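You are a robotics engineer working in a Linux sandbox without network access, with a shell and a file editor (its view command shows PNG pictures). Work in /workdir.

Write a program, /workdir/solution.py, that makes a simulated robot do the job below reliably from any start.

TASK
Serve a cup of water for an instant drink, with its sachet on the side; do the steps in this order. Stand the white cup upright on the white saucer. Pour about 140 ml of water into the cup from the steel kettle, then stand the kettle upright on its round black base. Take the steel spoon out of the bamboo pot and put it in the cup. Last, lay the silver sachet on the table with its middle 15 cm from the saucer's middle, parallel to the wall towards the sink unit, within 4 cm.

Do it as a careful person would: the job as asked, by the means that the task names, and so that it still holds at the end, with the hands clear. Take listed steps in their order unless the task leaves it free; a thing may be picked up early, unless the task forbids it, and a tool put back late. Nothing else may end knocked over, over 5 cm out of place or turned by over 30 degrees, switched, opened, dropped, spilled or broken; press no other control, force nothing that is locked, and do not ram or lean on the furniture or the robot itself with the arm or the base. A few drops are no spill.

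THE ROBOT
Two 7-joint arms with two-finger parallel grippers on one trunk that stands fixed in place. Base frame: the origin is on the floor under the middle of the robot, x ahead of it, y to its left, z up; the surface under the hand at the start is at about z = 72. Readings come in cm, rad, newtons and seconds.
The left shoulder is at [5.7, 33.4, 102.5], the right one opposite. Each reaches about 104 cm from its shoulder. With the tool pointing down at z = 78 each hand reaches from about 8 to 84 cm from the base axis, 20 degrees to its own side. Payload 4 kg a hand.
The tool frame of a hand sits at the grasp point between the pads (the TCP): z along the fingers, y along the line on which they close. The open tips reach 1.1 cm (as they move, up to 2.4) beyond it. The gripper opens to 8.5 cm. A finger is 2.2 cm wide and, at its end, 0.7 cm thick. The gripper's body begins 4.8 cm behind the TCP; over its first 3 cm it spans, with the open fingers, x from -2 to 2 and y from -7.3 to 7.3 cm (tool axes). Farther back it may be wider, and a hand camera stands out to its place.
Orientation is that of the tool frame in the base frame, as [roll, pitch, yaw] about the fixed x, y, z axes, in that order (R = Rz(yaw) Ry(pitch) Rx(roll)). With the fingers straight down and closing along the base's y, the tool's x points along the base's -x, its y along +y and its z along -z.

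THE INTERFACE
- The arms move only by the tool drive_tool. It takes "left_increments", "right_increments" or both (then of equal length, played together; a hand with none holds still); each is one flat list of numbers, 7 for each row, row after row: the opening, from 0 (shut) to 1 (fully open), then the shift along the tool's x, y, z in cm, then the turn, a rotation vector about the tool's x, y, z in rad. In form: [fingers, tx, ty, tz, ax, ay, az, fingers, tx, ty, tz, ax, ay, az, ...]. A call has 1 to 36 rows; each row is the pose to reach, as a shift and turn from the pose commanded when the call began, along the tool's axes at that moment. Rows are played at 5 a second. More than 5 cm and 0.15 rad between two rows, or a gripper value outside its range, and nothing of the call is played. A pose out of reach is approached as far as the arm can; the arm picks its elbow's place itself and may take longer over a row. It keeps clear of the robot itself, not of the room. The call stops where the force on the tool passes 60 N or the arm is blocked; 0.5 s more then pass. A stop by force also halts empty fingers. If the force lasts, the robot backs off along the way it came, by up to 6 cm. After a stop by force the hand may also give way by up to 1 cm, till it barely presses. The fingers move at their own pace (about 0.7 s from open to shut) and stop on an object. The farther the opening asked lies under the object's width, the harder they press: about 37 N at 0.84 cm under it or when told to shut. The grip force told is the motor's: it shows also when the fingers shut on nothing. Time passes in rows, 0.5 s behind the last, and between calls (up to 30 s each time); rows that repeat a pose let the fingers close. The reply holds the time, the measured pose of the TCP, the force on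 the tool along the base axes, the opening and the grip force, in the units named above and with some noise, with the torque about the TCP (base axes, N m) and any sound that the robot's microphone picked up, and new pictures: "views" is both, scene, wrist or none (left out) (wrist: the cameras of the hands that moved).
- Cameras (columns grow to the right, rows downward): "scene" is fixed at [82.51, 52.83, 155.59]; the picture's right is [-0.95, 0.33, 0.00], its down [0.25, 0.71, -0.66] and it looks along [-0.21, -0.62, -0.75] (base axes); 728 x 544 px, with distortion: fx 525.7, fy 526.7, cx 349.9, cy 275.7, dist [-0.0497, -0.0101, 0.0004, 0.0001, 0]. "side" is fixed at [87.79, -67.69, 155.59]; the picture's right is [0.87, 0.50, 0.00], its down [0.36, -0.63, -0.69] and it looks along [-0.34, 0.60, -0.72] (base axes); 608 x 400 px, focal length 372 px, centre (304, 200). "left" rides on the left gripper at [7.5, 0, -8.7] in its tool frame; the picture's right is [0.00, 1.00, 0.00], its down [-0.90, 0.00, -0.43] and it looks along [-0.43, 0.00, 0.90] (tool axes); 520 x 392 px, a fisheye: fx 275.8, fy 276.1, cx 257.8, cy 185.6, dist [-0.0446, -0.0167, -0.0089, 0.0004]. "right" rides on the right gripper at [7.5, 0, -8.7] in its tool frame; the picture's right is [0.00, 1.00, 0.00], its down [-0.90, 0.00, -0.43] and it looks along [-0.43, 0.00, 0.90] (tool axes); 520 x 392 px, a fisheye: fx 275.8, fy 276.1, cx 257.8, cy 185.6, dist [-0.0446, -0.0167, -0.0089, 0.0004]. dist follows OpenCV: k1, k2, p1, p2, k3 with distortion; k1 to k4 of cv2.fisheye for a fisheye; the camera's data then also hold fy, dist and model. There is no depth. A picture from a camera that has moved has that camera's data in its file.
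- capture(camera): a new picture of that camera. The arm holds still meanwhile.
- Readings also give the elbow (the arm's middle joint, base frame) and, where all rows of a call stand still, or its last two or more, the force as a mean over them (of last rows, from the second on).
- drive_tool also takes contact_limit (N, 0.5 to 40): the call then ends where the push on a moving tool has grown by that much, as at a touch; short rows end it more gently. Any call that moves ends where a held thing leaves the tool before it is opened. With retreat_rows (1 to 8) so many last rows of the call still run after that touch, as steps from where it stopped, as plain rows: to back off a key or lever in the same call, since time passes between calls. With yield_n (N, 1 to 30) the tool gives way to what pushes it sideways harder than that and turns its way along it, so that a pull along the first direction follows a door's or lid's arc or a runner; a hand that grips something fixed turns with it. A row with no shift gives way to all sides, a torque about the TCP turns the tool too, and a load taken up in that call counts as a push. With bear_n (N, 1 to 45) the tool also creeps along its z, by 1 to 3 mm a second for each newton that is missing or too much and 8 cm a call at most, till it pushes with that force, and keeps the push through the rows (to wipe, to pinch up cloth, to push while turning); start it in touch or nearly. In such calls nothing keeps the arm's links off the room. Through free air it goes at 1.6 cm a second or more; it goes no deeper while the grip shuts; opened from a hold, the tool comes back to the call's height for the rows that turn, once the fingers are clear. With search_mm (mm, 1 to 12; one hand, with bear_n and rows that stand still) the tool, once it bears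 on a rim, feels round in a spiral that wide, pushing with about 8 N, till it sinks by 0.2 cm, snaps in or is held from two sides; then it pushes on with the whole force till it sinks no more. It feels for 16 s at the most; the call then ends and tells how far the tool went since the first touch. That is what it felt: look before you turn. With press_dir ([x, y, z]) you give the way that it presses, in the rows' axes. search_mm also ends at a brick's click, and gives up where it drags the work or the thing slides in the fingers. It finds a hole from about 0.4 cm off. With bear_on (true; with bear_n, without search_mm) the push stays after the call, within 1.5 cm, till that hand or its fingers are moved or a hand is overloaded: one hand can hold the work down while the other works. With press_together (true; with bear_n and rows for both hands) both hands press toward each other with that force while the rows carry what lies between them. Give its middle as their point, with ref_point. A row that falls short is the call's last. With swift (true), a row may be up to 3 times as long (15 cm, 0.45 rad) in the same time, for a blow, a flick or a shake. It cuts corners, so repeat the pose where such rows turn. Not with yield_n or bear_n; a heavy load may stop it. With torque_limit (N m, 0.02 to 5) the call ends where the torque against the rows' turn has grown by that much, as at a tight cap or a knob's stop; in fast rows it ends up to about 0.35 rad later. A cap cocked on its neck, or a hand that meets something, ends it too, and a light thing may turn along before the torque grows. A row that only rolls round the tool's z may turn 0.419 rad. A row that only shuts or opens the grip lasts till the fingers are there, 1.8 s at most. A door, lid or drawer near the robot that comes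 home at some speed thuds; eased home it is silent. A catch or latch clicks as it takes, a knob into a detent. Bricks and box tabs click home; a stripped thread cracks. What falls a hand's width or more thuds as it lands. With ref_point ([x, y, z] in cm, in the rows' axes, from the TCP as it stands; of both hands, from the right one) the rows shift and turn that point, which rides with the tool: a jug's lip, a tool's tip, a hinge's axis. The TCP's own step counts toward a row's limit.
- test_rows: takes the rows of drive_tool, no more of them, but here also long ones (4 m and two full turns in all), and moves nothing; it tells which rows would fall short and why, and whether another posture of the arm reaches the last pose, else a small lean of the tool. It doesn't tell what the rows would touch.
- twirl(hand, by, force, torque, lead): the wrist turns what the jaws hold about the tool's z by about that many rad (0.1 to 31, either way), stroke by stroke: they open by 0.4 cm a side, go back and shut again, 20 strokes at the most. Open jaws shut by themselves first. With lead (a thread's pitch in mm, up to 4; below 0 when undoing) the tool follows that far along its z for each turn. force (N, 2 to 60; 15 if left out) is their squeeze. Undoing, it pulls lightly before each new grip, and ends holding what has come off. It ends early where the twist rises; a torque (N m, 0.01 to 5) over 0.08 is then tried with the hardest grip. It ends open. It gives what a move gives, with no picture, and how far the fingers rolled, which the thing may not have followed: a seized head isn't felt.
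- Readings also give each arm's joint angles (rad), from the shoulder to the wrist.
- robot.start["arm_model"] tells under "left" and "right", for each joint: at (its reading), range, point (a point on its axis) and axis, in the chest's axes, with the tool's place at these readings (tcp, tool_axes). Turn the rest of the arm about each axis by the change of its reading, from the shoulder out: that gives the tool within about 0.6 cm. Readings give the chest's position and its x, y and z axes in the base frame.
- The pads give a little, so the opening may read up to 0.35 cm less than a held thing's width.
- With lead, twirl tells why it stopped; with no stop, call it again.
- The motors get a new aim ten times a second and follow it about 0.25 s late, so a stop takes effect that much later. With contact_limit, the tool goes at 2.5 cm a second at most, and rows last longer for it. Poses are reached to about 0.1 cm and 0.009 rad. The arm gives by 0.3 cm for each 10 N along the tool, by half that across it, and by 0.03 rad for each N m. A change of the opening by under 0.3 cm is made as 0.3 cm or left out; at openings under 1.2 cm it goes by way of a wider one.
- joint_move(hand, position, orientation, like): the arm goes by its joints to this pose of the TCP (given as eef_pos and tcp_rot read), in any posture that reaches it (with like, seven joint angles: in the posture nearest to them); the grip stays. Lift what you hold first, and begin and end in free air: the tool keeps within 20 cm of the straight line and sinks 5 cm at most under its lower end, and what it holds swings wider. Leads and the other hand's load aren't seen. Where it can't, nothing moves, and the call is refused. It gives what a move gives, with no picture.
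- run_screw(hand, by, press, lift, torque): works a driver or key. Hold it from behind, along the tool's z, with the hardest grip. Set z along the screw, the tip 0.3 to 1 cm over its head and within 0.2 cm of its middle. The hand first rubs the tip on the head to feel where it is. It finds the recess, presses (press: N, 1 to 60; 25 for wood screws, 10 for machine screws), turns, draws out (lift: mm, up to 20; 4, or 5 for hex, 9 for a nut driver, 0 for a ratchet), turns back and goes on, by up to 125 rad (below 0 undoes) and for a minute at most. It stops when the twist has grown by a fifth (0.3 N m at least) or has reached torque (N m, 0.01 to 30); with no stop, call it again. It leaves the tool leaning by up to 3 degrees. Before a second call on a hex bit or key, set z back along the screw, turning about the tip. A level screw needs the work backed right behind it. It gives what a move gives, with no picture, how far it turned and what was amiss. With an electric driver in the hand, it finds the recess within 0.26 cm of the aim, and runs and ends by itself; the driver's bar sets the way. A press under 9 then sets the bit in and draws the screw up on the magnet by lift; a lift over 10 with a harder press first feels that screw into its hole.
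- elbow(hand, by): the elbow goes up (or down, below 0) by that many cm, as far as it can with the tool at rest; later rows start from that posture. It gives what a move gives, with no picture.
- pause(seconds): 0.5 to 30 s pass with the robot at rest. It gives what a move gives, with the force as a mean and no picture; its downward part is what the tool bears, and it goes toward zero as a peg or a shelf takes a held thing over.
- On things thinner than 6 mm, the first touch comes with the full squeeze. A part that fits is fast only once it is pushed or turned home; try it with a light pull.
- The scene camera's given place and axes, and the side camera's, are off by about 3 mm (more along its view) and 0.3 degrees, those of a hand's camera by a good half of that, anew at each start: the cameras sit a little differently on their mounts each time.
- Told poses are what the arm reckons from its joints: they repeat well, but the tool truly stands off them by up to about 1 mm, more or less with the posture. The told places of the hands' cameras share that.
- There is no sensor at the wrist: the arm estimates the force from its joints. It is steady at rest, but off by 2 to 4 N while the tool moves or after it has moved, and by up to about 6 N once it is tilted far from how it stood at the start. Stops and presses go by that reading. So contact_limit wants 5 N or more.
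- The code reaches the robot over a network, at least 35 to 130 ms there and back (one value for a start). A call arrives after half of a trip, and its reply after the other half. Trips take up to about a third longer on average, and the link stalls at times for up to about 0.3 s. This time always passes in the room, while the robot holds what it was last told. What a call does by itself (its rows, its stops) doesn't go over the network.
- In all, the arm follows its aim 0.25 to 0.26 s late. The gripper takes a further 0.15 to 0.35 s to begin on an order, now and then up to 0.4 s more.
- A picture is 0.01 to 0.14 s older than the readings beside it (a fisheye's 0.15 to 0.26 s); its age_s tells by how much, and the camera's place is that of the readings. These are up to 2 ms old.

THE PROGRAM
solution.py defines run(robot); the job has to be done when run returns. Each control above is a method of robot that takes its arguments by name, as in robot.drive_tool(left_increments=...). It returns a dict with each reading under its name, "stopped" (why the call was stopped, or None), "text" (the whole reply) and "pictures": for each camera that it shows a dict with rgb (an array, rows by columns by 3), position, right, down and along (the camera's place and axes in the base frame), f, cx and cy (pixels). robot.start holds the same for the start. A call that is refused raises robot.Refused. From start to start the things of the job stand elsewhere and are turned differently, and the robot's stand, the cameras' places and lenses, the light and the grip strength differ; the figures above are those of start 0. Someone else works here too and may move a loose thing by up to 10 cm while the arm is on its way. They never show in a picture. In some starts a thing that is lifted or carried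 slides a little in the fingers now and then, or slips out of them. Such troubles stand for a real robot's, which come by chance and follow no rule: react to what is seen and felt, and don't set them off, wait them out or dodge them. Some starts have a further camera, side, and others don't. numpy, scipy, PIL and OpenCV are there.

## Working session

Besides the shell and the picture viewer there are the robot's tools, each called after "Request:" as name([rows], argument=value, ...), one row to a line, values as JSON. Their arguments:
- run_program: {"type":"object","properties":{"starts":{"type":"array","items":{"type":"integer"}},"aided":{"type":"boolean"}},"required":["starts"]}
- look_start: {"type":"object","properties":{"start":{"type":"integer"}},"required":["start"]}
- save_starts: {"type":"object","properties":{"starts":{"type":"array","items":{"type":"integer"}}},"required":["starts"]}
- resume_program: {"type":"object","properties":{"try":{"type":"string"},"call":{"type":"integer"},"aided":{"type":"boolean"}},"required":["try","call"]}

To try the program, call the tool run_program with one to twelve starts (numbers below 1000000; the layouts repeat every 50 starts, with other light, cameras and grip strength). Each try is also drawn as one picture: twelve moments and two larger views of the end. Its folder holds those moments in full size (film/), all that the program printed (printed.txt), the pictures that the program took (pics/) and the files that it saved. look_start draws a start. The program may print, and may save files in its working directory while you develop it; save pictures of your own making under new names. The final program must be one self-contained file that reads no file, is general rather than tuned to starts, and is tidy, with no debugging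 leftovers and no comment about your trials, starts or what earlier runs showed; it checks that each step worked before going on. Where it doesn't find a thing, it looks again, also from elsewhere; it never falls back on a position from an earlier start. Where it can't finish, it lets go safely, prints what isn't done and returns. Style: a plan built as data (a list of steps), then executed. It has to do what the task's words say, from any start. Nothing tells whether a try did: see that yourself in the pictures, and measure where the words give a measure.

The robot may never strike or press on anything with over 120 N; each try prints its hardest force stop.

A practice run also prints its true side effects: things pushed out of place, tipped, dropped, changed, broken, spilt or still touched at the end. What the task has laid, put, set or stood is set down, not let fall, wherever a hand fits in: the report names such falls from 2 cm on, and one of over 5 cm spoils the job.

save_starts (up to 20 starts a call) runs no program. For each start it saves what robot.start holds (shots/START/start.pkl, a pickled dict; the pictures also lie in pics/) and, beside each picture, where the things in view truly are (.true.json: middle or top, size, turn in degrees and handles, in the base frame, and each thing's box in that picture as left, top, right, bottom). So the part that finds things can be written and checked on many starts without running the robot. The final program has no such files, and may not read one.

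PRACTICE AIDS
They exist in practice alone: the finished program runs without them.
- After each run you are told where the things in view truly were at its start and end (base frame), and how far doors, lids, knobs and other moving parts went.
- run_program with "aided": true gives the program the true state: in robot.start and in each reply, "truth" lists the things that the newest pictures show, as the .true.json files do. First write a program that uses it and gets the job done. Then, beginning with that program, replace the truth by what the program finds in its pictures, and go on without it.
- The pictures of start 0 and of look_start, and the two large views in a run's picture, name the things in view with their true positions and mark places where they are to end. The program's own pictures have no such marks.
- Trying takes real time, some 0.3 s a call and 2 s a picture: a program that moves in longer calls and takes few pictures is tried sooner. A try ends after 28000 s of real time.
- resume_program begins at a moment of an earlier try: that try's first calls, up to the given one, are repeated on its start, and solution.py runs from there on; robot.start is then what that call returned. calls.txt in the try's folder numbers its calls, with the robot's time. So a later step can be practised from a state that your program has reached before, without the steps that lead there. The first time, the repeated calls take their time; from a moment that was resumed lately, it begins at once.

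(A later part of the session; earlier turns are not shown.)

```bash
cd /workdir; cat > dev/mont.py <<'E'
import pickle, sys, cv2, numpy as np
def mont(ids, cam, out, cols=3, sc=0.9):
    ims=[]
    for i in ids:
        s=pickle.load(open(f'shots/{i}/start.pkl','rb'))
        im=s['pictures'][cam]['rgb'][:,:,::-1].copy()
        im=cv2.resize(im,(int(728*sc),int(544*sc)))
        cv2.putText(im,str(i),(5,25),0,0.9,(0,255,255),2)
        ims.append(im)
    while len(ims)%cols: ims.append(ims[0]*0)
    cv2.imwrite(out,np.vstack([np.hstack(ims[i:i+cols]) for i in range(0,len(ims),cols)]))
if __name__=='__main__':
    mont([int(a) for a in sys.argv[3:]],sys.argv[1],sys.argv[2])
E
python3 dev/mont.py scene pics/m1.png 1 2 3 4 5 6 7 8 9; python3 dev/mont.py scene pics/m2.png 11 13 20 22 23 25 39 40 46
python3 - <<'E'
import pickle, numpy as np
for i in range(0,60,3):
    s=pickle.load(open(f'/workdir/shots/{i}/start.pkl','rb'))
    p=s['pictures']
    print(i,s['left_eef_pos'],s['right_eef_pos'],s['chest position'],p['scene']['position'],p['scene']['along'],p['scene']['f'],p['scene']['rgb'].shape,p['side']['position'],p['left']['f'],p['left']['rgb'].shape, p['left']['model'])
E
```

```text
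0 [46.15, 28.58, 110.88] [44.19, -12.64, 106.11] [-0.01, -0.02, 102.48] [ 82.51  52.83 155.59] [-0.2142 -0.6201 -0.7547] 525.7 (544, 728, 3) [ 87.79 -67.69 155.59] 275.8 (392, 520, 3) fisheye
3 [51.46, 17.63, 102.31] [43.39, -15.1, 109.7] [-0.01, 0.01, 102.47] [ 85.53 -75.82 154.46] [-0.2955  0.6966 -0.6538] 599.2 (544, 728, 3) [ 83.46  63.48 153.35] 275.8 (392, 520, 3) fisheye
6 [46.97, 27.32, 104.22] [37.37, -4.62, 108.21] [0.01, -0.0, 102.49] [ 40.1  -68.28 156.68] [ 0.1634  0.6681 -0.726 ] 559.9 (544, 728, 3) [ 39.19  82.46 147.4 ] 275.8 (392, 520, 3) fisheye
9 [42.24, 18.12, 111.49] [50.13, -21.04, 105.38] [0.0, -0.0, 102.49] [ 87.91  74.27 147.08] [-0.3424 -0.719  -0.6048] 529.6 (544, 728, 3) [ 97.58 102.61 225.04] 275.8 (392, 520, 3) fisheye
12 [42.61, 17.35, 109.2] [42.3, -18.08, 111.52] [-0.01, -0.0, 102.48] [ 84.68  46.43 165.59] [-0.2864 -0.5489 -0.7853] 516.4 (544, 728, 3) [ 78.31 -57.81 165.59] 275.8 (392, 520, 3) fisheye
15 [48.2, 40.01, 110.55] [44.07, -12.99, 107.49] [-0.03, 0.01, 102.47] [ 90.84  53.93 170.14] [-0.3483 -0.5141 -0.7838] 646.5 (544, 728, 3) [ 84.77 125.49 214.21] 275.8 (392, 520, 3) fisheye
18 [38.41, 25.25, 111.79] [43.58, -14.62, 110.05] [-0.02, 0.0, 102.48] [ 68.91 -71.75 156.3 ] [-0.1135  0.6938 -0.7112] 495.5 (544, 728, 3) [ 57.18  63.47 164.41] 275.8 (392, 520, 3) fisheye
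21 [45.25, 30.13, 108.14] [44.59, -11.12, 106.75] [-0.01, -0.01, 102.48] [ 66.75 -80.72 147.03] [-0.1013  0.7949 -0.5982] 528.7 (544, 728, 3) [ 87.28  73.52 157.35] 275.8 (392, 520, 3) fisheye
24 [45.44, 29.77, 102.58] [43.25, -15.53, 108.07] [0.01, -0.01, 102.48] [104.07  97.38 163.62] [-0.3855 -0.705  -0.5953] 714.9 (544, 728, 3) [ 53.11 -87.99 184.46] 275.8 (392, 520, 3) fisheye
27 [46.69, 27.84, 106.27] [43.86, -13.71, 105.71] [0.01, -0.02, 102.47] [ 84.99  83.54 188.19] [-0.167  -0.6066 -0.7772] 714.9 (544, 728, 3) [105.38 140.64 177.27] 275.8 (392, 520, 3) fisheye
30 [49.83, 21.49, 101.89] [49.06, -23.46, 106.52] [-0.01, 0.0, 102.49] [ 82.96  58.9  145.51] [-0.3498 -0.6813 -0.6431] 601.2 (544, 728, 3) [  7.4  115.73 190.98] 275.8 (392, 520, 3) fisheye
33 [40.62, 21.56, 110.85] [51.71, -16.62, 101.13] [-0.01, -0.01, 102.47] [ 77.38 -85.4  137.92] [-0.2076  0.8413 -0.499 ] 520.0 (544, 728, 3) [ 81.87  82.   137.92] 275.8 (392, 520, 3) fisheye
36 [44.28, 31.48, 108.75] [44.55, -11.3, 105.27] [0.02, -0.01, 102.48] [ 72.78 -74.68 146.51] [-0.2272  0.7537 -0.6167] 556.3 (544, 728, 3) [ 75.54  80.7  146.51] 275.8 (392, 520, 3) fisheye
39 [42.73, 16.91, 108.17] [49.79, -21.99, 101.36] [-0.0, 0.01, 102.48] [ 75.01  63.8  146.97] [-0.3227 -0.6869 -0.6511] 540.9 (544, 728, 3) [ 44.07 128.85 191.45] 275.8 (392, 520, 3) fisheye
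42 [47.7, 26.15, 107.75] [43.73, -14.14, 105.03] [0.01, -0.01, 102.49] [ 73.88  61.68 140.39] [-0.2355 -0.7383 -0.632 ] 555.3 (544, 728, 3) [ 32.55 -82.14 138.77] 275.8 (392, 520, 3) fisheye
45 [39.12, 24.17, 111.84] [43.34, -15.22, 111.06] [0.01, -0.01, 102.49] [ 21.62 -72.89 140.75] [ 0.3695  0.7574 -0.5383] 608.9 (544, 728, 3) [ 32.85  68.81 140.75] 275.8 (392, 520, 3) fisheye
48 [46.15, 28.71, 103.66] [52.65, -13.34, 102.59] [0.0, -0.0, 102.49] [ 80.49  92.3  173.24] [-0.2441 -0.7259 -0.643 ] 714.9 (544, 728, 3) [ 40.2  -86.57 151.86] 275.8 (392, 520, 3) fisheye
51 [50.36, 20.41, 101.99] [44.24, -12.48, 104.82] [0.01, -0.0, 102.46] [ 95.23  37.51 169.05] [-0.441  -0.3944 -0.8062] 514.4 (544, 728, 3) [ 95.47 100.48 159.96] 275.8 (392, 520, 3) fisheye
54 [46.44, 28.31, 105.34] [43.0, -16.3, 109.49] [-0.0, 0.02, 102.47] [ 99.38  88.31 234.28] [-0.2631 -0.5052 -0.8219] 714.9 (544, 728, 3) [ 29.52 -75.54 152.77] 275.8 (392, 520, 3) fisheye
57 [51.75, 16.74, 101.59] [43.63, -14.16, 111.21] [-0.0, -0.02, 102.47] [ 79.31  96.72 168.31] [-0.2653 -0.7557 -0.5987] 714.9 (544, 728, 3) [ 34.05 132.43 191.6 ] 275.8 (392, 520, 3) fisheye
```

View /workdir/pics/m1.png

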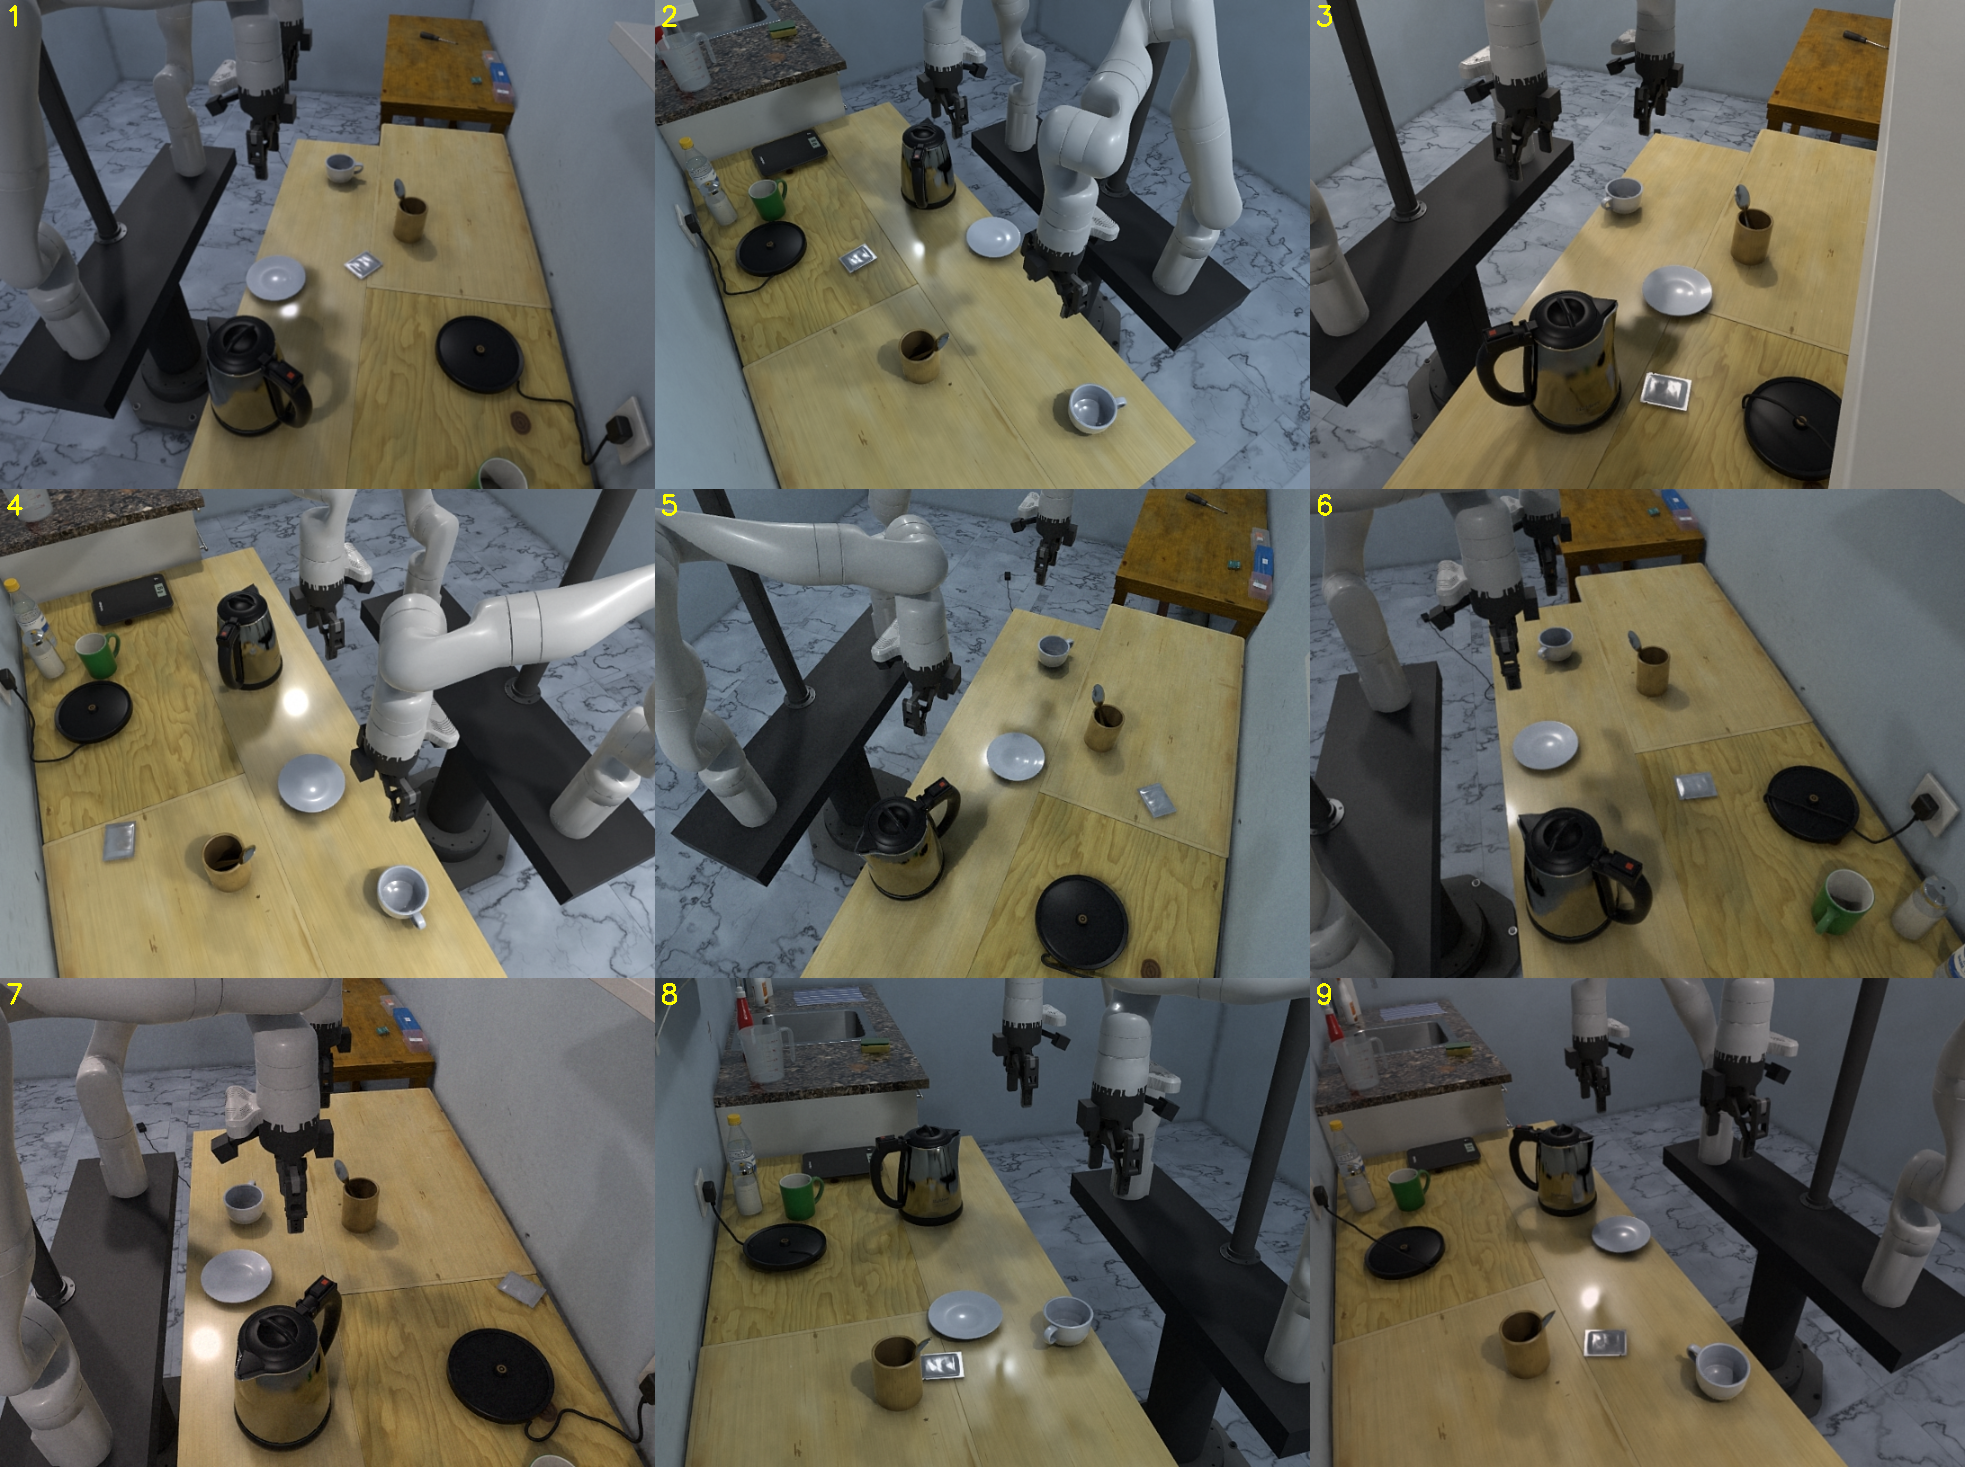

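View /workdir/pics/m2.png

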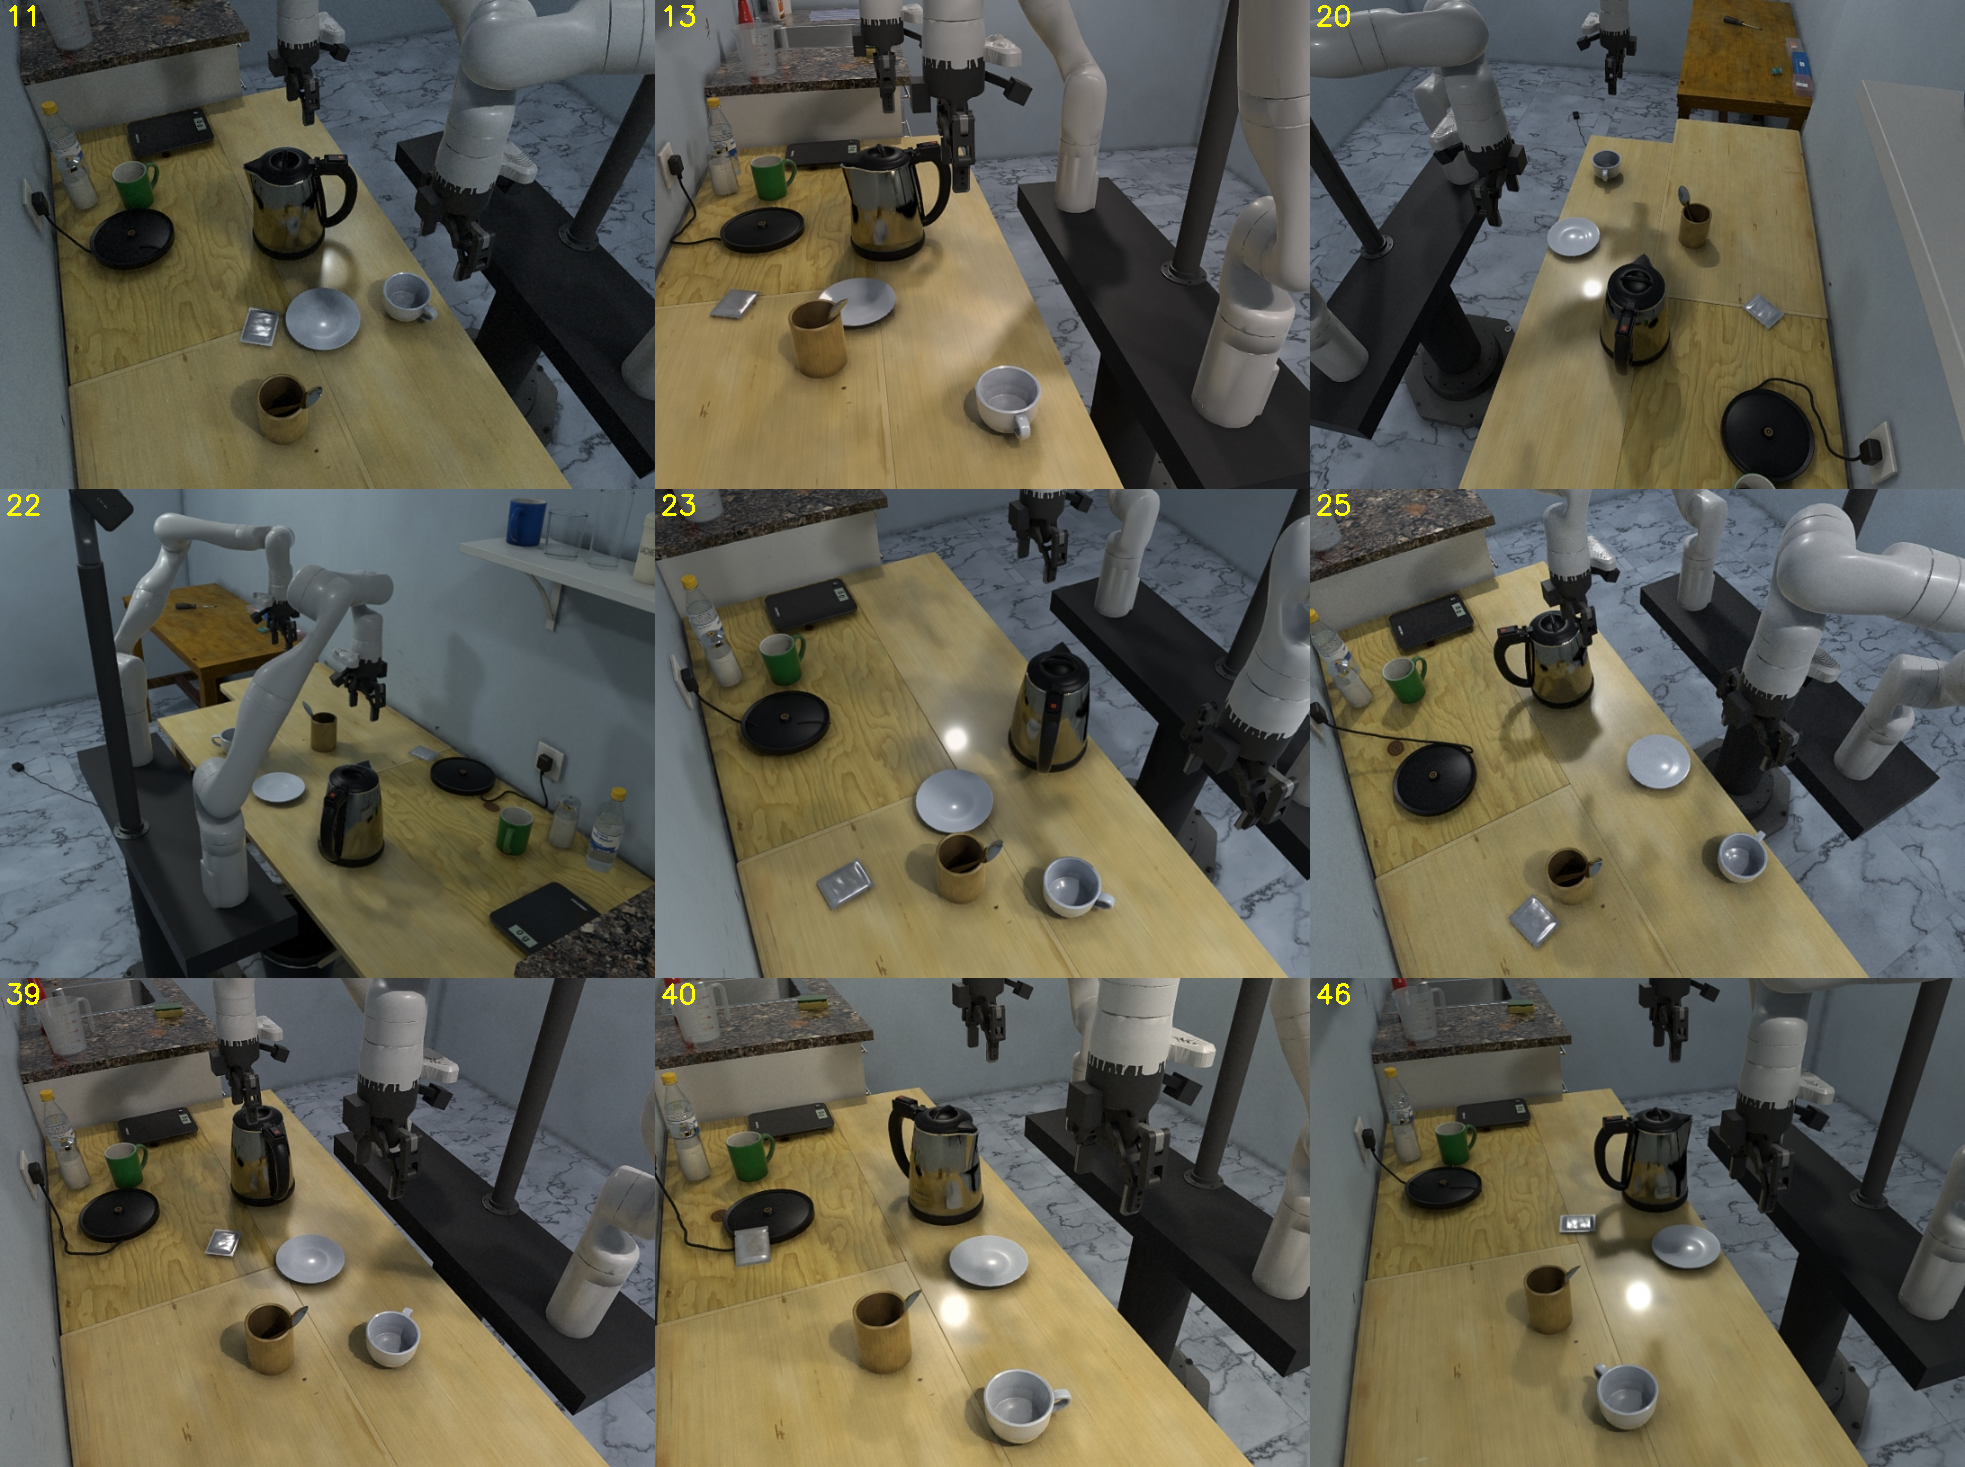

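```bash
cd /workdir; cat > dev/lib.py <<'E'
import numpy as np, cv2, pickle, time
from scipy.spatial.transform import Rotation as Rot

def rot_of(rpy): return Rot.from_euler('xyz', rpy).as_matrix()
def unit(v):
    v=np.asarray(v,float); return v/np.linalg.norm(v)
def hdir(a): return np.array([np.cos(a),np.sin(a),0.])
UP=np.array([0,0,1.])
def frame(z, x):
    z=unit(z); x=unit(np.asarray(x,float)-np.dot(x,z)*z); return np.column_stack([x,np.cross(z,x),z])
def down(yaw=0.):
    return frame(-UP,-hdir(yaw))
def pitched(heading, dip):
    z=hdir(heading)*np.cos(dip)-UP*np.sin(dip); x=hdir(heading)*np.sin(dip)+UP*np.cos(dip)
    return frame(z,x)
def rv(v): return Rot.from_rotvec(v).as_matrix()
CAM_P=np.array([7.5,0,-8.7]); CAM_A=unit([-0.43,0,0.903])

class Bot:
    def __init__(s, robot):
        s.r=robot; s.last=dict(robot.start); s.cmd={}; s.grip={}; s.log=[]
        for h in ('left','right'):
            s.sync(h); s.grip[h]=1.0 if s.last[h+'_opening']>8.3 else 0.0
    def pose(s,h): return np.array(s.last[h+'_eef_pos'],float), rot_of(s.last[h+'_tcp_rot'])
    def sync(s,h): s.cmd[h]=s.pose(h)
    def note(s,rep):
        s.last.update(rep); return rep
    def rows(s,h,ways,step=3.,turn=0.1):
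        out=[]; p,R=s.cmd[h]; g=s.grip[h]
        for w in ways:
            p1=np.asarray(w[0],float); R1=w[1]; g1=w[2] if len(w)>2 and w[2] is not None else g
            d=Rot.from_matrix(R.T@R1).as_rotvec()
            n=max(1,int(np.ceil(max(np.linalg.norm(p1-p)/step,np.linalg.norm(d)/turn)-1e-6)))
            for i in range(1,n+1): out.append((p+(p1-p)*i/n,R@rv(d*i/n),g1))
            p,R,g=p1,R1,g1
        return out
    def flat(s,h,rows):
        p0,R0=s.cmd[h]; f=[]
        for p,R,g in rows: f+=[float(g)]+[float(a) for a in R0.T@(p-p0)]+[float(a) for a in Rot.from_matrix(R0.T@R).as_rotvec()]
        return f
    def play(s,h,rows,**kw):
        rep=None
        for i in range(0,len(rows),36):
            part=rows[i:i+36]
            rep=s.note(s.r.drive_tool(**{h+'_increments':s.flat(h,part)},**kw))
            s.grip[h]=part[-1][2]
            if rep['stopped']:
                s.sync(h); print('STOP',h,rep['stopped']); return rep
            s.cmd[h]=(part[-1][0],part[-1][1])
        return rep
    def move(s,h,p,R=None,g=None,step=3.,turn=0.1,**kw):
        R=s.cmd[h][1] if R is None else R
        rep=s.play(h,s.rows(h,[(p,R,g)],step,turn),**kw)
        e=np.linalg.norm(s.pose(h)[0]-p); a=np.linalg.norm(Rot.from_matrix(s.pose(h)[1].T@R).as_rotvec())
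        if not rep['stopped'] and (e>1 or a>0.12):
            print('SHORT',h,round(e,2),round(a,3), rep['text'][-300:]); s.sync(h)
        return rep
    def jmove(s,h,p,R,like=None):
        kw={} if like is None else {'like':[float(a) for a in like]}
        rep=s.note(s.r.joint_move(hand=h,position=[float(a) for a in p],orientation=[float(a) for a in Rot.from_matrix(R).as_euler('xyz')],**kw))
        s.sync(h); return rep
    def fingers(s,h,g,n=1,**kw):
        p,R=s.cmd[h]; return s.play(h,[(p,R,g)]*n,**kw)
    def snap(s,cam,tag=''):
        rep=s.note(s.r.capture(camera=cam)); pic=rep['pictures'][cam]
        s.log.append(dict(tag=tag,cam=cam,pic=pic,truth=rep.get('truth'),state={k:v for k,v in s.last.items() if k not in('pictures','arm_model','truth')}))
        return pic
    def save(s):
        pickle.dump(s.log,open('log.pkl','wb'))
    def show(s,h,tag=''):
        L=s.last; print(tag,'t',L['clock'],'p',L[h+'_eef_pos'],'rot',L[h+'_tcp_rot'],'F',L[h+'_force'],'M',L[h+'_moment'],'open',L[h+'_opening'],'gf',L[h+'_gripper_force'])
def truth(rep):
    t=rep['truth']
    if isinstance(t,dict): t=t['things']
    return {a['name']:a for a in t}
def cam_pose(eye,target,xhint):
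    """tool pose whose camera sits at eye and looks at target"""
    C=frame(np.asarray(target,float)-eye,xhint); C0=frame(CAM_A,[1,0,0])
    R=C@C0.T
    return np.asarray(eye,float)-R@CAM_P,R
E
cat > dev/e1.py <<'E'
def run(robot):
    b=Bot(robot); print(robot.start['truth'])
    T=truth(robot.start)
    k=np.array(T['kettle lid']['centre']); k[2]=83
    a=np.radians(T['electric kettle']['yaw'])
    def look(h,eye,t,xh,tag):
        p,R=cam_pose(np.array(eye,float),t,xh)
        try:
            b.jmove(h,p,R); b.snap(h,tag); b.show(h,tag); print(b.last[h+'_joint angles'])
        except robot.Refused as e: print(tag,'refused',e)
    look('right',k+[0,0,36]+4*hdir(a),k+4*hdir(a),[-1,0,0],'ktop')
    print(b.last['text'])
    look('right',k+[0,0,30]+22*hdir(a),k+8*hdir(a),UP,'kback45')
    look('right',k+[0,0,12]+36*hdir(a),k+8*hdir(a),UP,'kback')
    look('right',k+[0,0,30]+28*hdir(a+np.pi/2),k+6*hdir(a),UP,'kside45')
    look('right',k+[0,0,14]+28*hdir(a+np.pi/2)+6*hdir(a),k+6*hdir(a),UP,'kside')
    look('right',k+[0,0,34]+28*hdir(a+np.pi/2),k+6*hdir(a),UP,'kside45b')
    B=np.array(T['kettle base']['top'])
    look('right',B+[-20,0,32],B,UP,'base')
    S=np.array(T['drink sachet']['centre'])
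    look('right',S+[-9,-4,22],S,[-1,0,0],'sachet')
    look('right',[45,-25,125],[55,-25,72],[-1,0,0],'park')
    c=np.array(T['cup']['centre'])
    look('left',c+[0,0,22],c,[-1,0,0],'cuptop')
    look('left',c+[-16,0,18],c,[-1,0,0],'cup45')
    sp=np.array(T['spoon']['centre'])
    look('left',sp+[-3,0,26],sp,[-1,0,0],'spoontop')
    look('left',sp+[-18,15,18],sp+[0,0,3],UP,'spoon45')
    look('left',sp+[12,18,16],sp+[0,0,3],UP,'spoonside')
    look('left',sp+[0,10,35],sp+[0,0,3],[-1,0,0],'spoonhigh')
    s=np.array(T['saucer']['centre'])
    look('left',s+[-6,4,24],s,[-1,0,0],'saucer')
    b.save()
E
cat dev/lib.py dev/e1.py > solution.py
```

```text
(no output)
```

Request:
run_program(starts=[0], aided=true)

```text
start 0: the program ran to its end; ended at 64 s after 24 calls; force stops 0; side effects: none; picture: runs/004_start0/film.png
truly, at the start (base frame, cm): cup middle [64.8, 25.8, 75.0], turned 114.0 degrees; saucer middle [48.3, 7.2, 72.9], turned -90.0 degrees; electric kettle middle [49.8, -36.2, 82.9], turned -114.0 degrees; kettle base top [95.8, -25.8, 73.6], turned 162.0 degrees; spoon middle [78.7, 21.1, 79.9], turned 142.0 degrees; drink sachet middle [80.5, 3.9, 72.5], turned -63.0 degrees; pale worktable top top [77.7, -9.0, 72.0], turned -90.0 degrees; kettle lid middle [51.2, -33.0, 92.6], turned to -0.0 degrees (shut 0.0, open 78.0); kettle switch middle [46.8, -42.7, 93.7], turned to 0.0 degrees (shut 0.0, open 14.0)
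truly, at the end (base frame, cm): cup middle [64.8, 25.7, 75.0], turned 115.0 degrees; saucer middle [48.3, 7.2, 72.9], turned -90.0 degrees; electric kettle middle [49.8, -36.2, 82.9], turned -114.0 degrees; kettle base top [95.8, -25.8, 73.6], turned 162.0 degrees; spoon middle [78.7, 21.1, 79.9], turned 142.0 degrees; drink sachet middle [80.5, 3.9, 72.5], turned -63.0 degrees; pale worktable top top [77.7, -9.0, 72.0], turned -90.0 degrees; kettle lid middle [51.2, -33.0, 92.6], turned to -0.0 degrees (shut 0.0, open 78.0); kettle switch middle [46.8, -42.7, 93.7], turned to 0.0 degrees (shut 0.0, open 14.0); bamboo pot middle [80.0, 20.0, 77.0], turned -90.0 degrees; tear strip middle [84.1, 5.8, 72.5], turned -63.0 degrees
truly, parts that move: kettle lid turns from 0 (shut) to 78 (open) degrees: -0 at the start, -0 to -0 on the way, -0 at the end; kettle switch turns from 0 (shut) to 14 (open) degrees: 0 at the start, 0 to 0 on the way, 0 at the end; kitchen scale tare button slides from 0 (shut) to 2 (open) mm: -0 at the start, -0 to -0 on the way, -0 at the end
[72.1, 87.8]}, {'name': 'drink sachet', 'centre': [80.5, 3.9, 72.5], 'size': [6.5, 1.0, 7.0], 'yaw': -63.0, 'tilt': 90, 'foot_top_z': [72.0, 73.0]}, {'name': 'pale worktable top', 'top': [77.7, -9.0, 72.0], 'size': [145.0, 73.5], 'yaw': -90.0}, {'name': 'kettle lid', 'centre': [51.2, -33.0, 92.6], 'handles': [[51.1, -33.2, 94.3]], 'moves': 'turns', 'axis': [0.91, -0.41, 0.0], 'pivot': [48.6, -38.8, 92.6], 'now': -0.0, 'shut_open': [0.0, 78.0]}, {'name': 'kettle switch', 'centre': [46.8, -42.7, 93.7], 'handles': [[46.4, -43.6, 94.0]], 'moves': 'turns', 'axis': [0.91, -0.41, 0.0], 'pivot': [47.5, -41.2, 93.3], 'now': 0.0, 'shut_open': [0.0, 14.0]}]
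ktop t 16.2 p [52.46, -36.72, 108.04] rot [3.14, -0.41, -3.138] F [-0.1, -1.1, -1.0] M [0.17, 0.08, -0.11] open 8.51 gf 0.0
[0.072, 0.719, 0.361, 0.799, -0.154, 2.056, -2.929]
taken
kback45 t 31.1 p [43.0, -51.3, 101.73] rot [3.14, -0.879, 1.152] F [0.7, -1.6, -1.7] M [0.54, 0.13, 0.18] open 8.51 gf 0.0
[-1.487, 0.721, -0.876, 1.571, -0.318, 1.337, 1.948]
kback t 33.9 p [40.19, -57.69, 87.77] rot [-0.101, -1.531, -1.89] F [0.5, -1.4, -4.2] M [1.07, 0.16, 0.24] open 8.51 gf 0.1
[-1.571, 1.503, -0.819, 1.258, -0.361, 1.632, 2.244]
kside45 refused it found no way there; nothing moved
kside refused it found no way there; nothing moved
kside45b refused it found no way there; nothing moved
base t 42.1 p [79.11, -25.8, 94.62] rot [-3.138, -1.002, 0.002] F [-1.3, -2.1, -1.7] M [0.06, -0.2, 0.0] open 8.51 gf 0.2
[-0.476, 1.054, -1.155, 1.705, -0.909, -0.878, 1.459]
sachet refused it found no way there; nothing moved
park t 48.5 p [50.07, -25.02, 114.72] rot [-3.138, -0.253, -3.14] F [0.3, -0.6, -1.2] M [0.02, 0.12, -0.05] open 8.51 gf 0.1
[-0.148, 0.63, -0.768, 0.819, -2.813, -2.049, -0.438]
cuptop refused it found no way there; nothing moved
cup45 t 51.7 p [58.45, 25.81, 86.71] rot [-3.142, 0.281, -3.138] F [-1.0, -0.4, 1.0] M [0.04, -0.15, 0.14] open 8.51 gf 0.0
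[-0.384, 0.73, -0.866, 1.773, 0.948, 0.773, 2.196]
spoontop refused it found no way there; nothing moved
spoon45 t 58.5 p [66.57, 31.15, 89.32] rot [3.13, -1.449, -0.682] F [1.1, -2.6, -0.3] M [-0.05, 0.19, 0.05] open 8.51 gf 0.1
[-0.981, 1.267, -0.801, 1.934, 1.34, -0.698, 0.113]
spoonside refused it found no way there; nothing moved
spoonhigh refused it found no way there; nothing moved
saucer t 63.8 p [47.86, 9.57, 86.98] rot [-2.974, -0.197, 3.107] F [0.0, -2.7, -0.7] M [0.37, -0.22, -0.19] open 8.51 gf 0.1
[0.422, 0.667, 0.093, 1.538, 2.829, -1.098, -0.162]
```

```bash
cd /workdir; ls runs/004_start0 runs/004_start0/pics; cat runs/004_start0/calls.txt | cut -c1-200; cat > dev/sheet.py <<'E'
import pickle, sys, cv2, numpy as np
def sheet(ims, out, cols=3, sc=1.0, tags=None):
    r=[]
    for i,im in enumerate(ims):
        im=np.ascontiguousarray(im[:,:,::-1])
        im=cv2.resize(im,(int(520*sc),int(392*sc)),interpolation=cv2.INTER_CUBIC)
        if tags: cv2.putText(im,str(tags[i]),(5,20),0,0.6,(0,255,255),2)
        r.append(im)
    while len(r)%cols: r.append(r[0]*0)
    cv2.imwrite(out,np.vstack([np.hstack(r[i:i+cols]) for i in range(0,len(r),cols)]))
if __name__=='__main__':
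    L=pickle.load(open(sys.argv[1]+'/log.pkl','rb'))
    if len(sys.argv)>5: L=[L[i] for i in eval(sys.argv[5])]
    sheet([l['pic']['rgb'] for l in L],sys.argv[2],int(sys.argv[3]),float(sys.argv[4]),[l['tag'] for l in L])
E
python3 dev/sheet.py runs/004_start0 pics/a.png 3 1.3
```

```text
runs/004_start0:
calls.txt
film
film.png
log.pkl
pics
printed.txt
solution.py

runs/004_start0/pics:
000_left.json
000_left.png
000_right.json
000_right.png
000_scene.json
000_scene.png
000_side.json
000_side.png
003_right.json
003_right.png
006_right.json
006_right.png
008_right.json
008_right.png
014_right.json
014_right.png
018_right.json
018_right.png
021_left.json
021_left.png
025_left.json
025_left.png
030_left.json
030_left.png
1 16.2 s joint_move
2 16.3 s capture
3 31.1 s joint_move
4 31.2 s capture
5 33.9 s joint_move
6 33.9 s capture
7 42.1 s joint_move
8 42.2 s capture
9 48.5 s joint_move
10 48.6 s capture
11 51.7 s joint_move
12 51.7 s capture
13 58.5 s joint_move
14 58.6 s capture
15 63.8 s joint_move
16 63.9 s capture
```

View /workdir/pics/a.png

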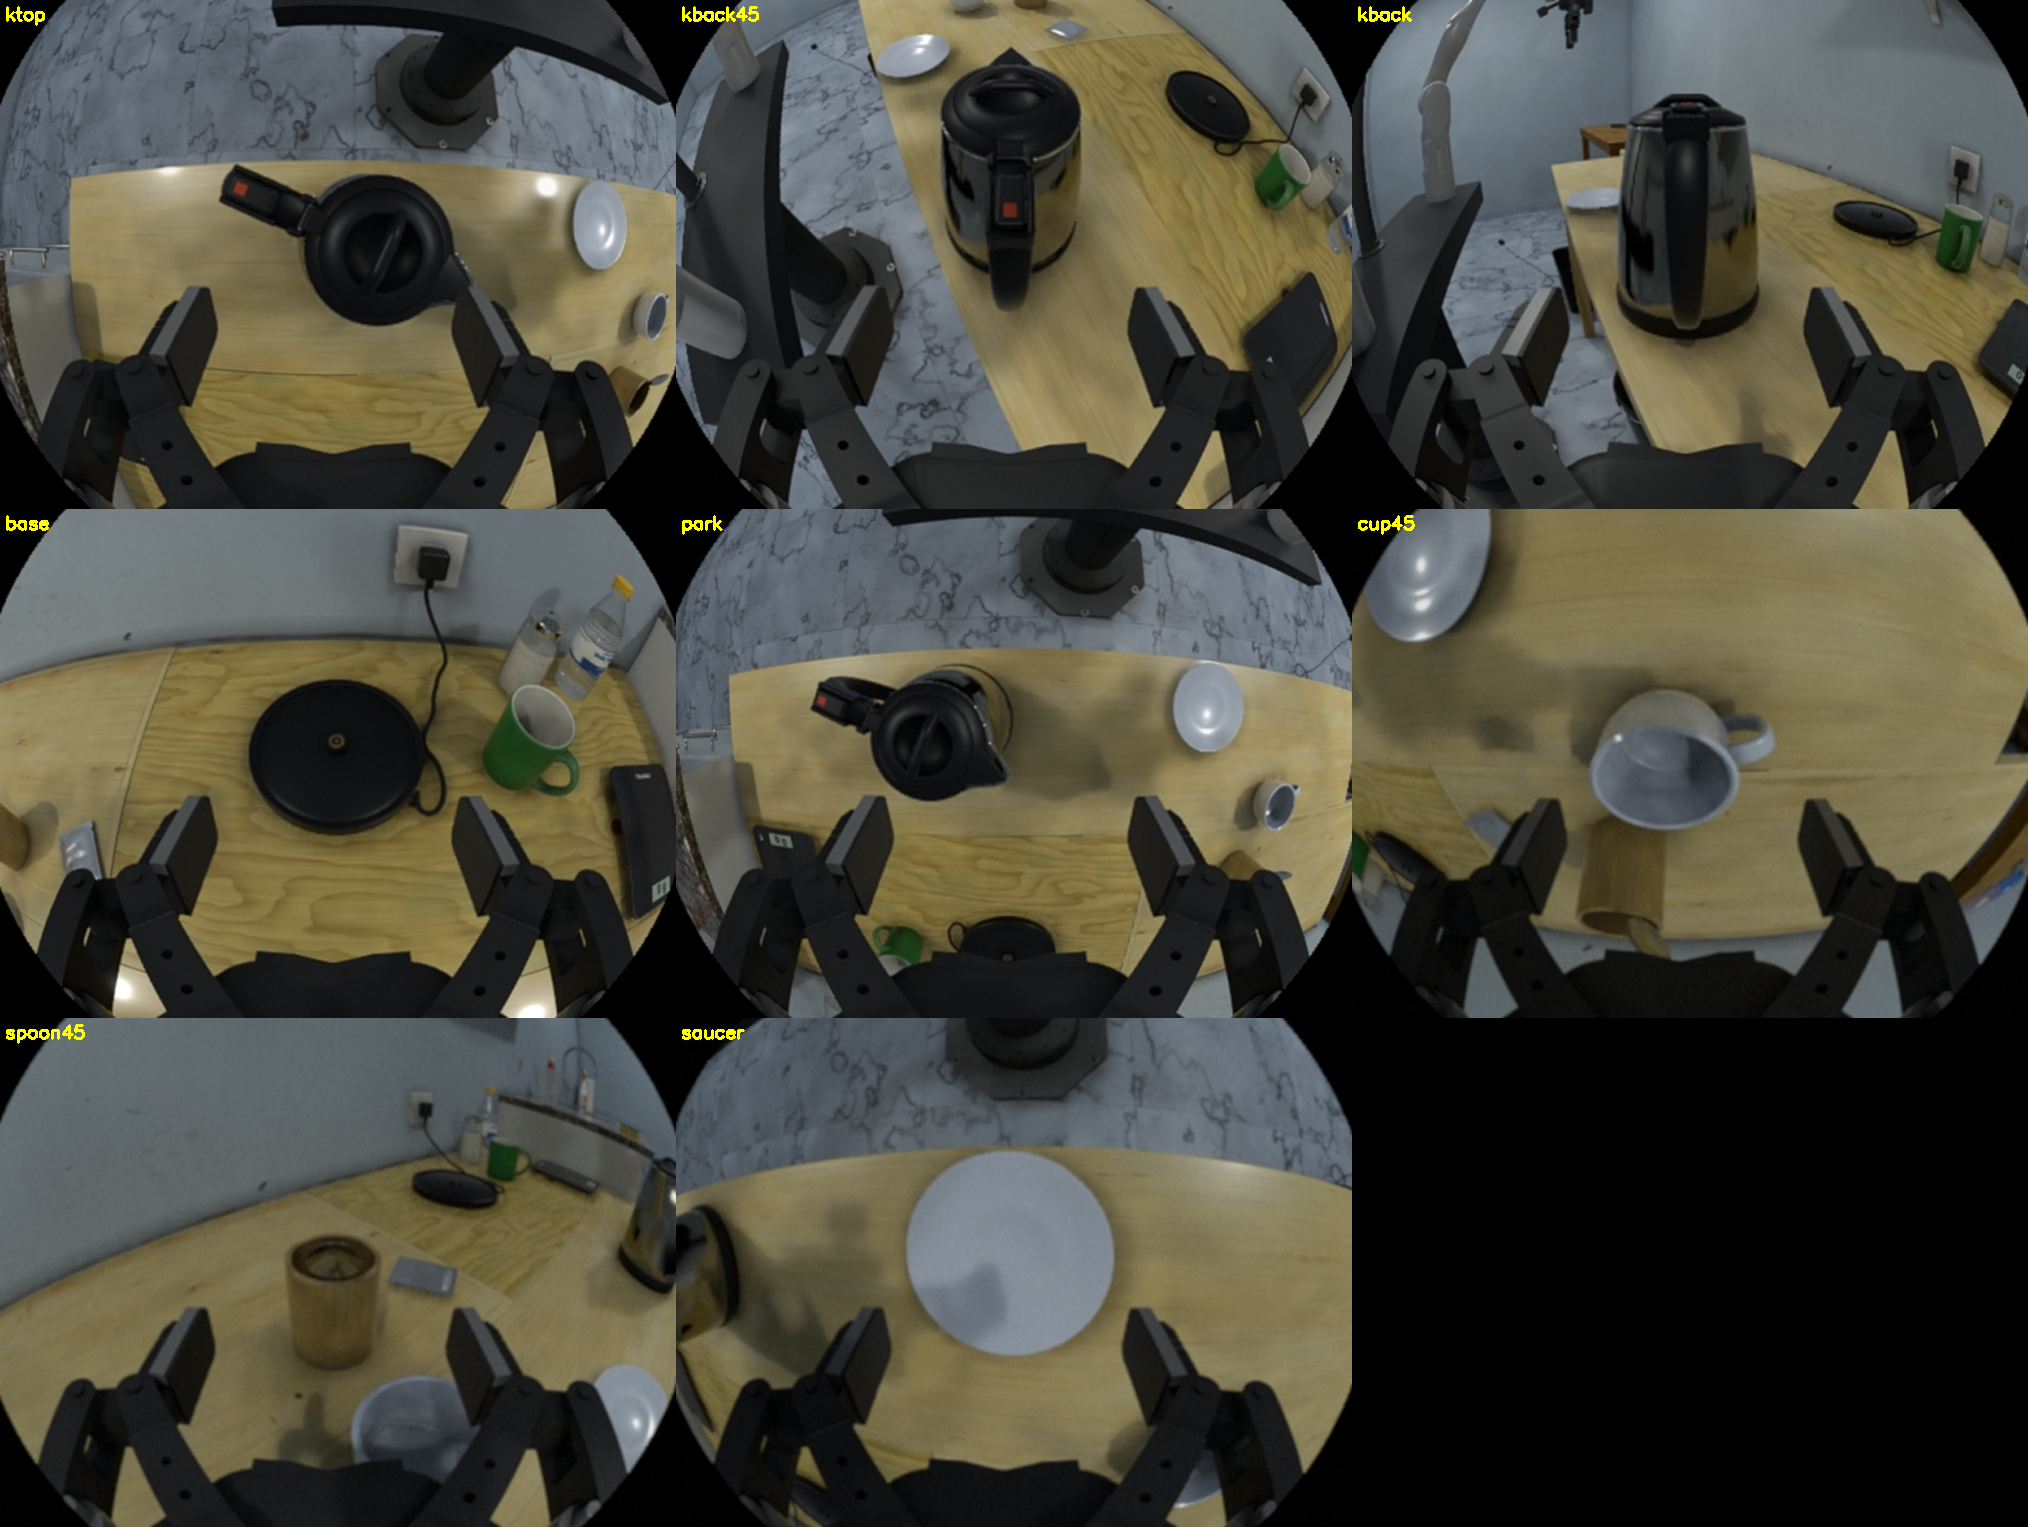

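```bash
cd /workdir; cat > dev/cam.py <<'E'
import numpy as np, cv2, pickle, json, glob
def project(pic,P):
    P=np.asarray(P,float)-pic['position']
    x=P@pic['right']; y=P@pic['down']; z=P@pic['along']
    fy=pic.get('fy',pic['f']); m=pic.get('model')
    if m=='fisheye':
        r=np.hypot(x,y)+1e-9; t=np.arctan2(r,z); k=pic['dist']; t2=t*t
        d=t*(1+t2*(k[0]+t2*(k[1]+t2*(k[2]+t2*k[3]))))/r
        d=np.where(t<1.35,d,1e3)
        u,v=x*d,y*d
    else:
        z=np.maximum(z,1e-3); u,v=x/z,y/z
        if m=='radial':
            k=pic['dist']; r2=u*u+v*v; g=1+r2*(k[0]+r2*(k[1]+r2*k[4]))
            u,v=u*g+2*k[2]*u*v+k[3]*(r2+2*u*u), v*g+k[2]*(r2+2*v*v)+2*k[3]*u*v
            u=np.where(r2<1.5,u,1e3)
    return np.stack([u*pic['f']+pic['cx'],v*fy+pic['cy']],-1)
def rectify(pic,o,ex,ey,xs,ys,interp=cv2.INTER_CUBIC):
    P=np.asarray(o,float)+xs[None,:,None]*np.asarray(ex,float)+ys[:,None,None]*np.asarray(ey,float)
    uv=project(pic,P).astype(np.float32)
    return cv2.remap(pic['rgb'],uv[...,0],uv[...,1],interp)
def grid(im,xs,ys,step=2,col=(0,255,255)):
    im=im.copy(); ov=im.copy()
    for v in np.arange(np.ceil(xs.min()/step)*step,xs.max(),step):
        i=int(np.argmin(abs(xs-v))); ov[:,i]=col; cv2.putText(im,'%g'%v,(i-6,10),0,0.35,col,1); cv2.putText(ov,'%g'%v,(i-6,10),0,0.35,col,1)
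    for v in np.arange(np.ceil(ys.min()/step)*step,ys.max(),step):
        i=int(np.argmin(abs(ys-v))); ov[i]=col; cv2.putText(im,'%g'%v,(0,i),0,0.35,col,1); cv2.putText(ov,'%g'%v,(0,i),0,0.35,col,1)
    return cv2.addWeighted(im,0.7,ov,0.3,0)
def load(i):
    s=pickle.load(open(f'/workdir/shots/{i}/start.pkl','rb')); T={}
    for f in glob.glob(f'/workdir/shots/{i}/pics/*.true.json'):
        for t in json.load(open(f))['things']: T[t['name']]=t
    return s,T
def gam(im,g=0.6): return (255*(im/255.)**g).astype(np.uint8)
E
cat > dev/t1.py <<'E'
from cam import *
out=[]
for i in range(60):
    s,T=load(i); a=np.radians(T['electric kettle']['yaw']); e=np.array([np.cos(a),np.sin(a),0])
    c=np.array(T['electric kettle']['centre'])-3.45*e; c[2]=72
    if i<5: print((np.array(T['kettle lid']['centre'])-c)@e,(np.array(T['electric kettle']['handles'][0])-c)@e,(np.array(T['kettle switch']['centre'])-c)@e)
    for n in ('scene',):
        p=s['pictures'][n]; d=c+[0,0,12]-p['position']; L=np.linalg.norm(d)
        out.append((abs(d@np.cross(e,[0,0,1]))/L*p['f']/L,i,n,c,e,p))
out.sort(key=lambda t:-t[0])
xs=np.arange(-11,19,0.05); ys=np.arange(26,-2,-0.05)
ims=[grid(gam(rectify(o[5],o[3],o[4],[0,0,1],xs,ys)),xs,ys) for o in out[:6]]
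print([o[:2] for o in out[:6]])
cv2.imwrite('/workdir/pics/a.png',np.vstack([np.hstack(ims[:3]),np.hstack(ims[3:])])[:,:,::-1])
E
cd dev; python3 t1.py
```

```text
-0.04277676476245091 13.877649412830646 10.608255403904304
0.0019237886466882026 13.930831174438397 10.569357503463523
-0.0495966140640463 13.970913016400386 10.610996627003082
-0.08831568835983637 13.918676324755685 10.594831212725934
-0.11017247906692194 13.870109379250438 10.590027006823378
[(np.float64(5.211595366179745), 45), (np.float64(4.780804718808989), 33), (np.float64(4.535301997616712), 13), (np.float64(4.462138952084006), 30), (np.float64(4.007313017154517), 3), (np.float64(3.8562491651459228), 46)]
```

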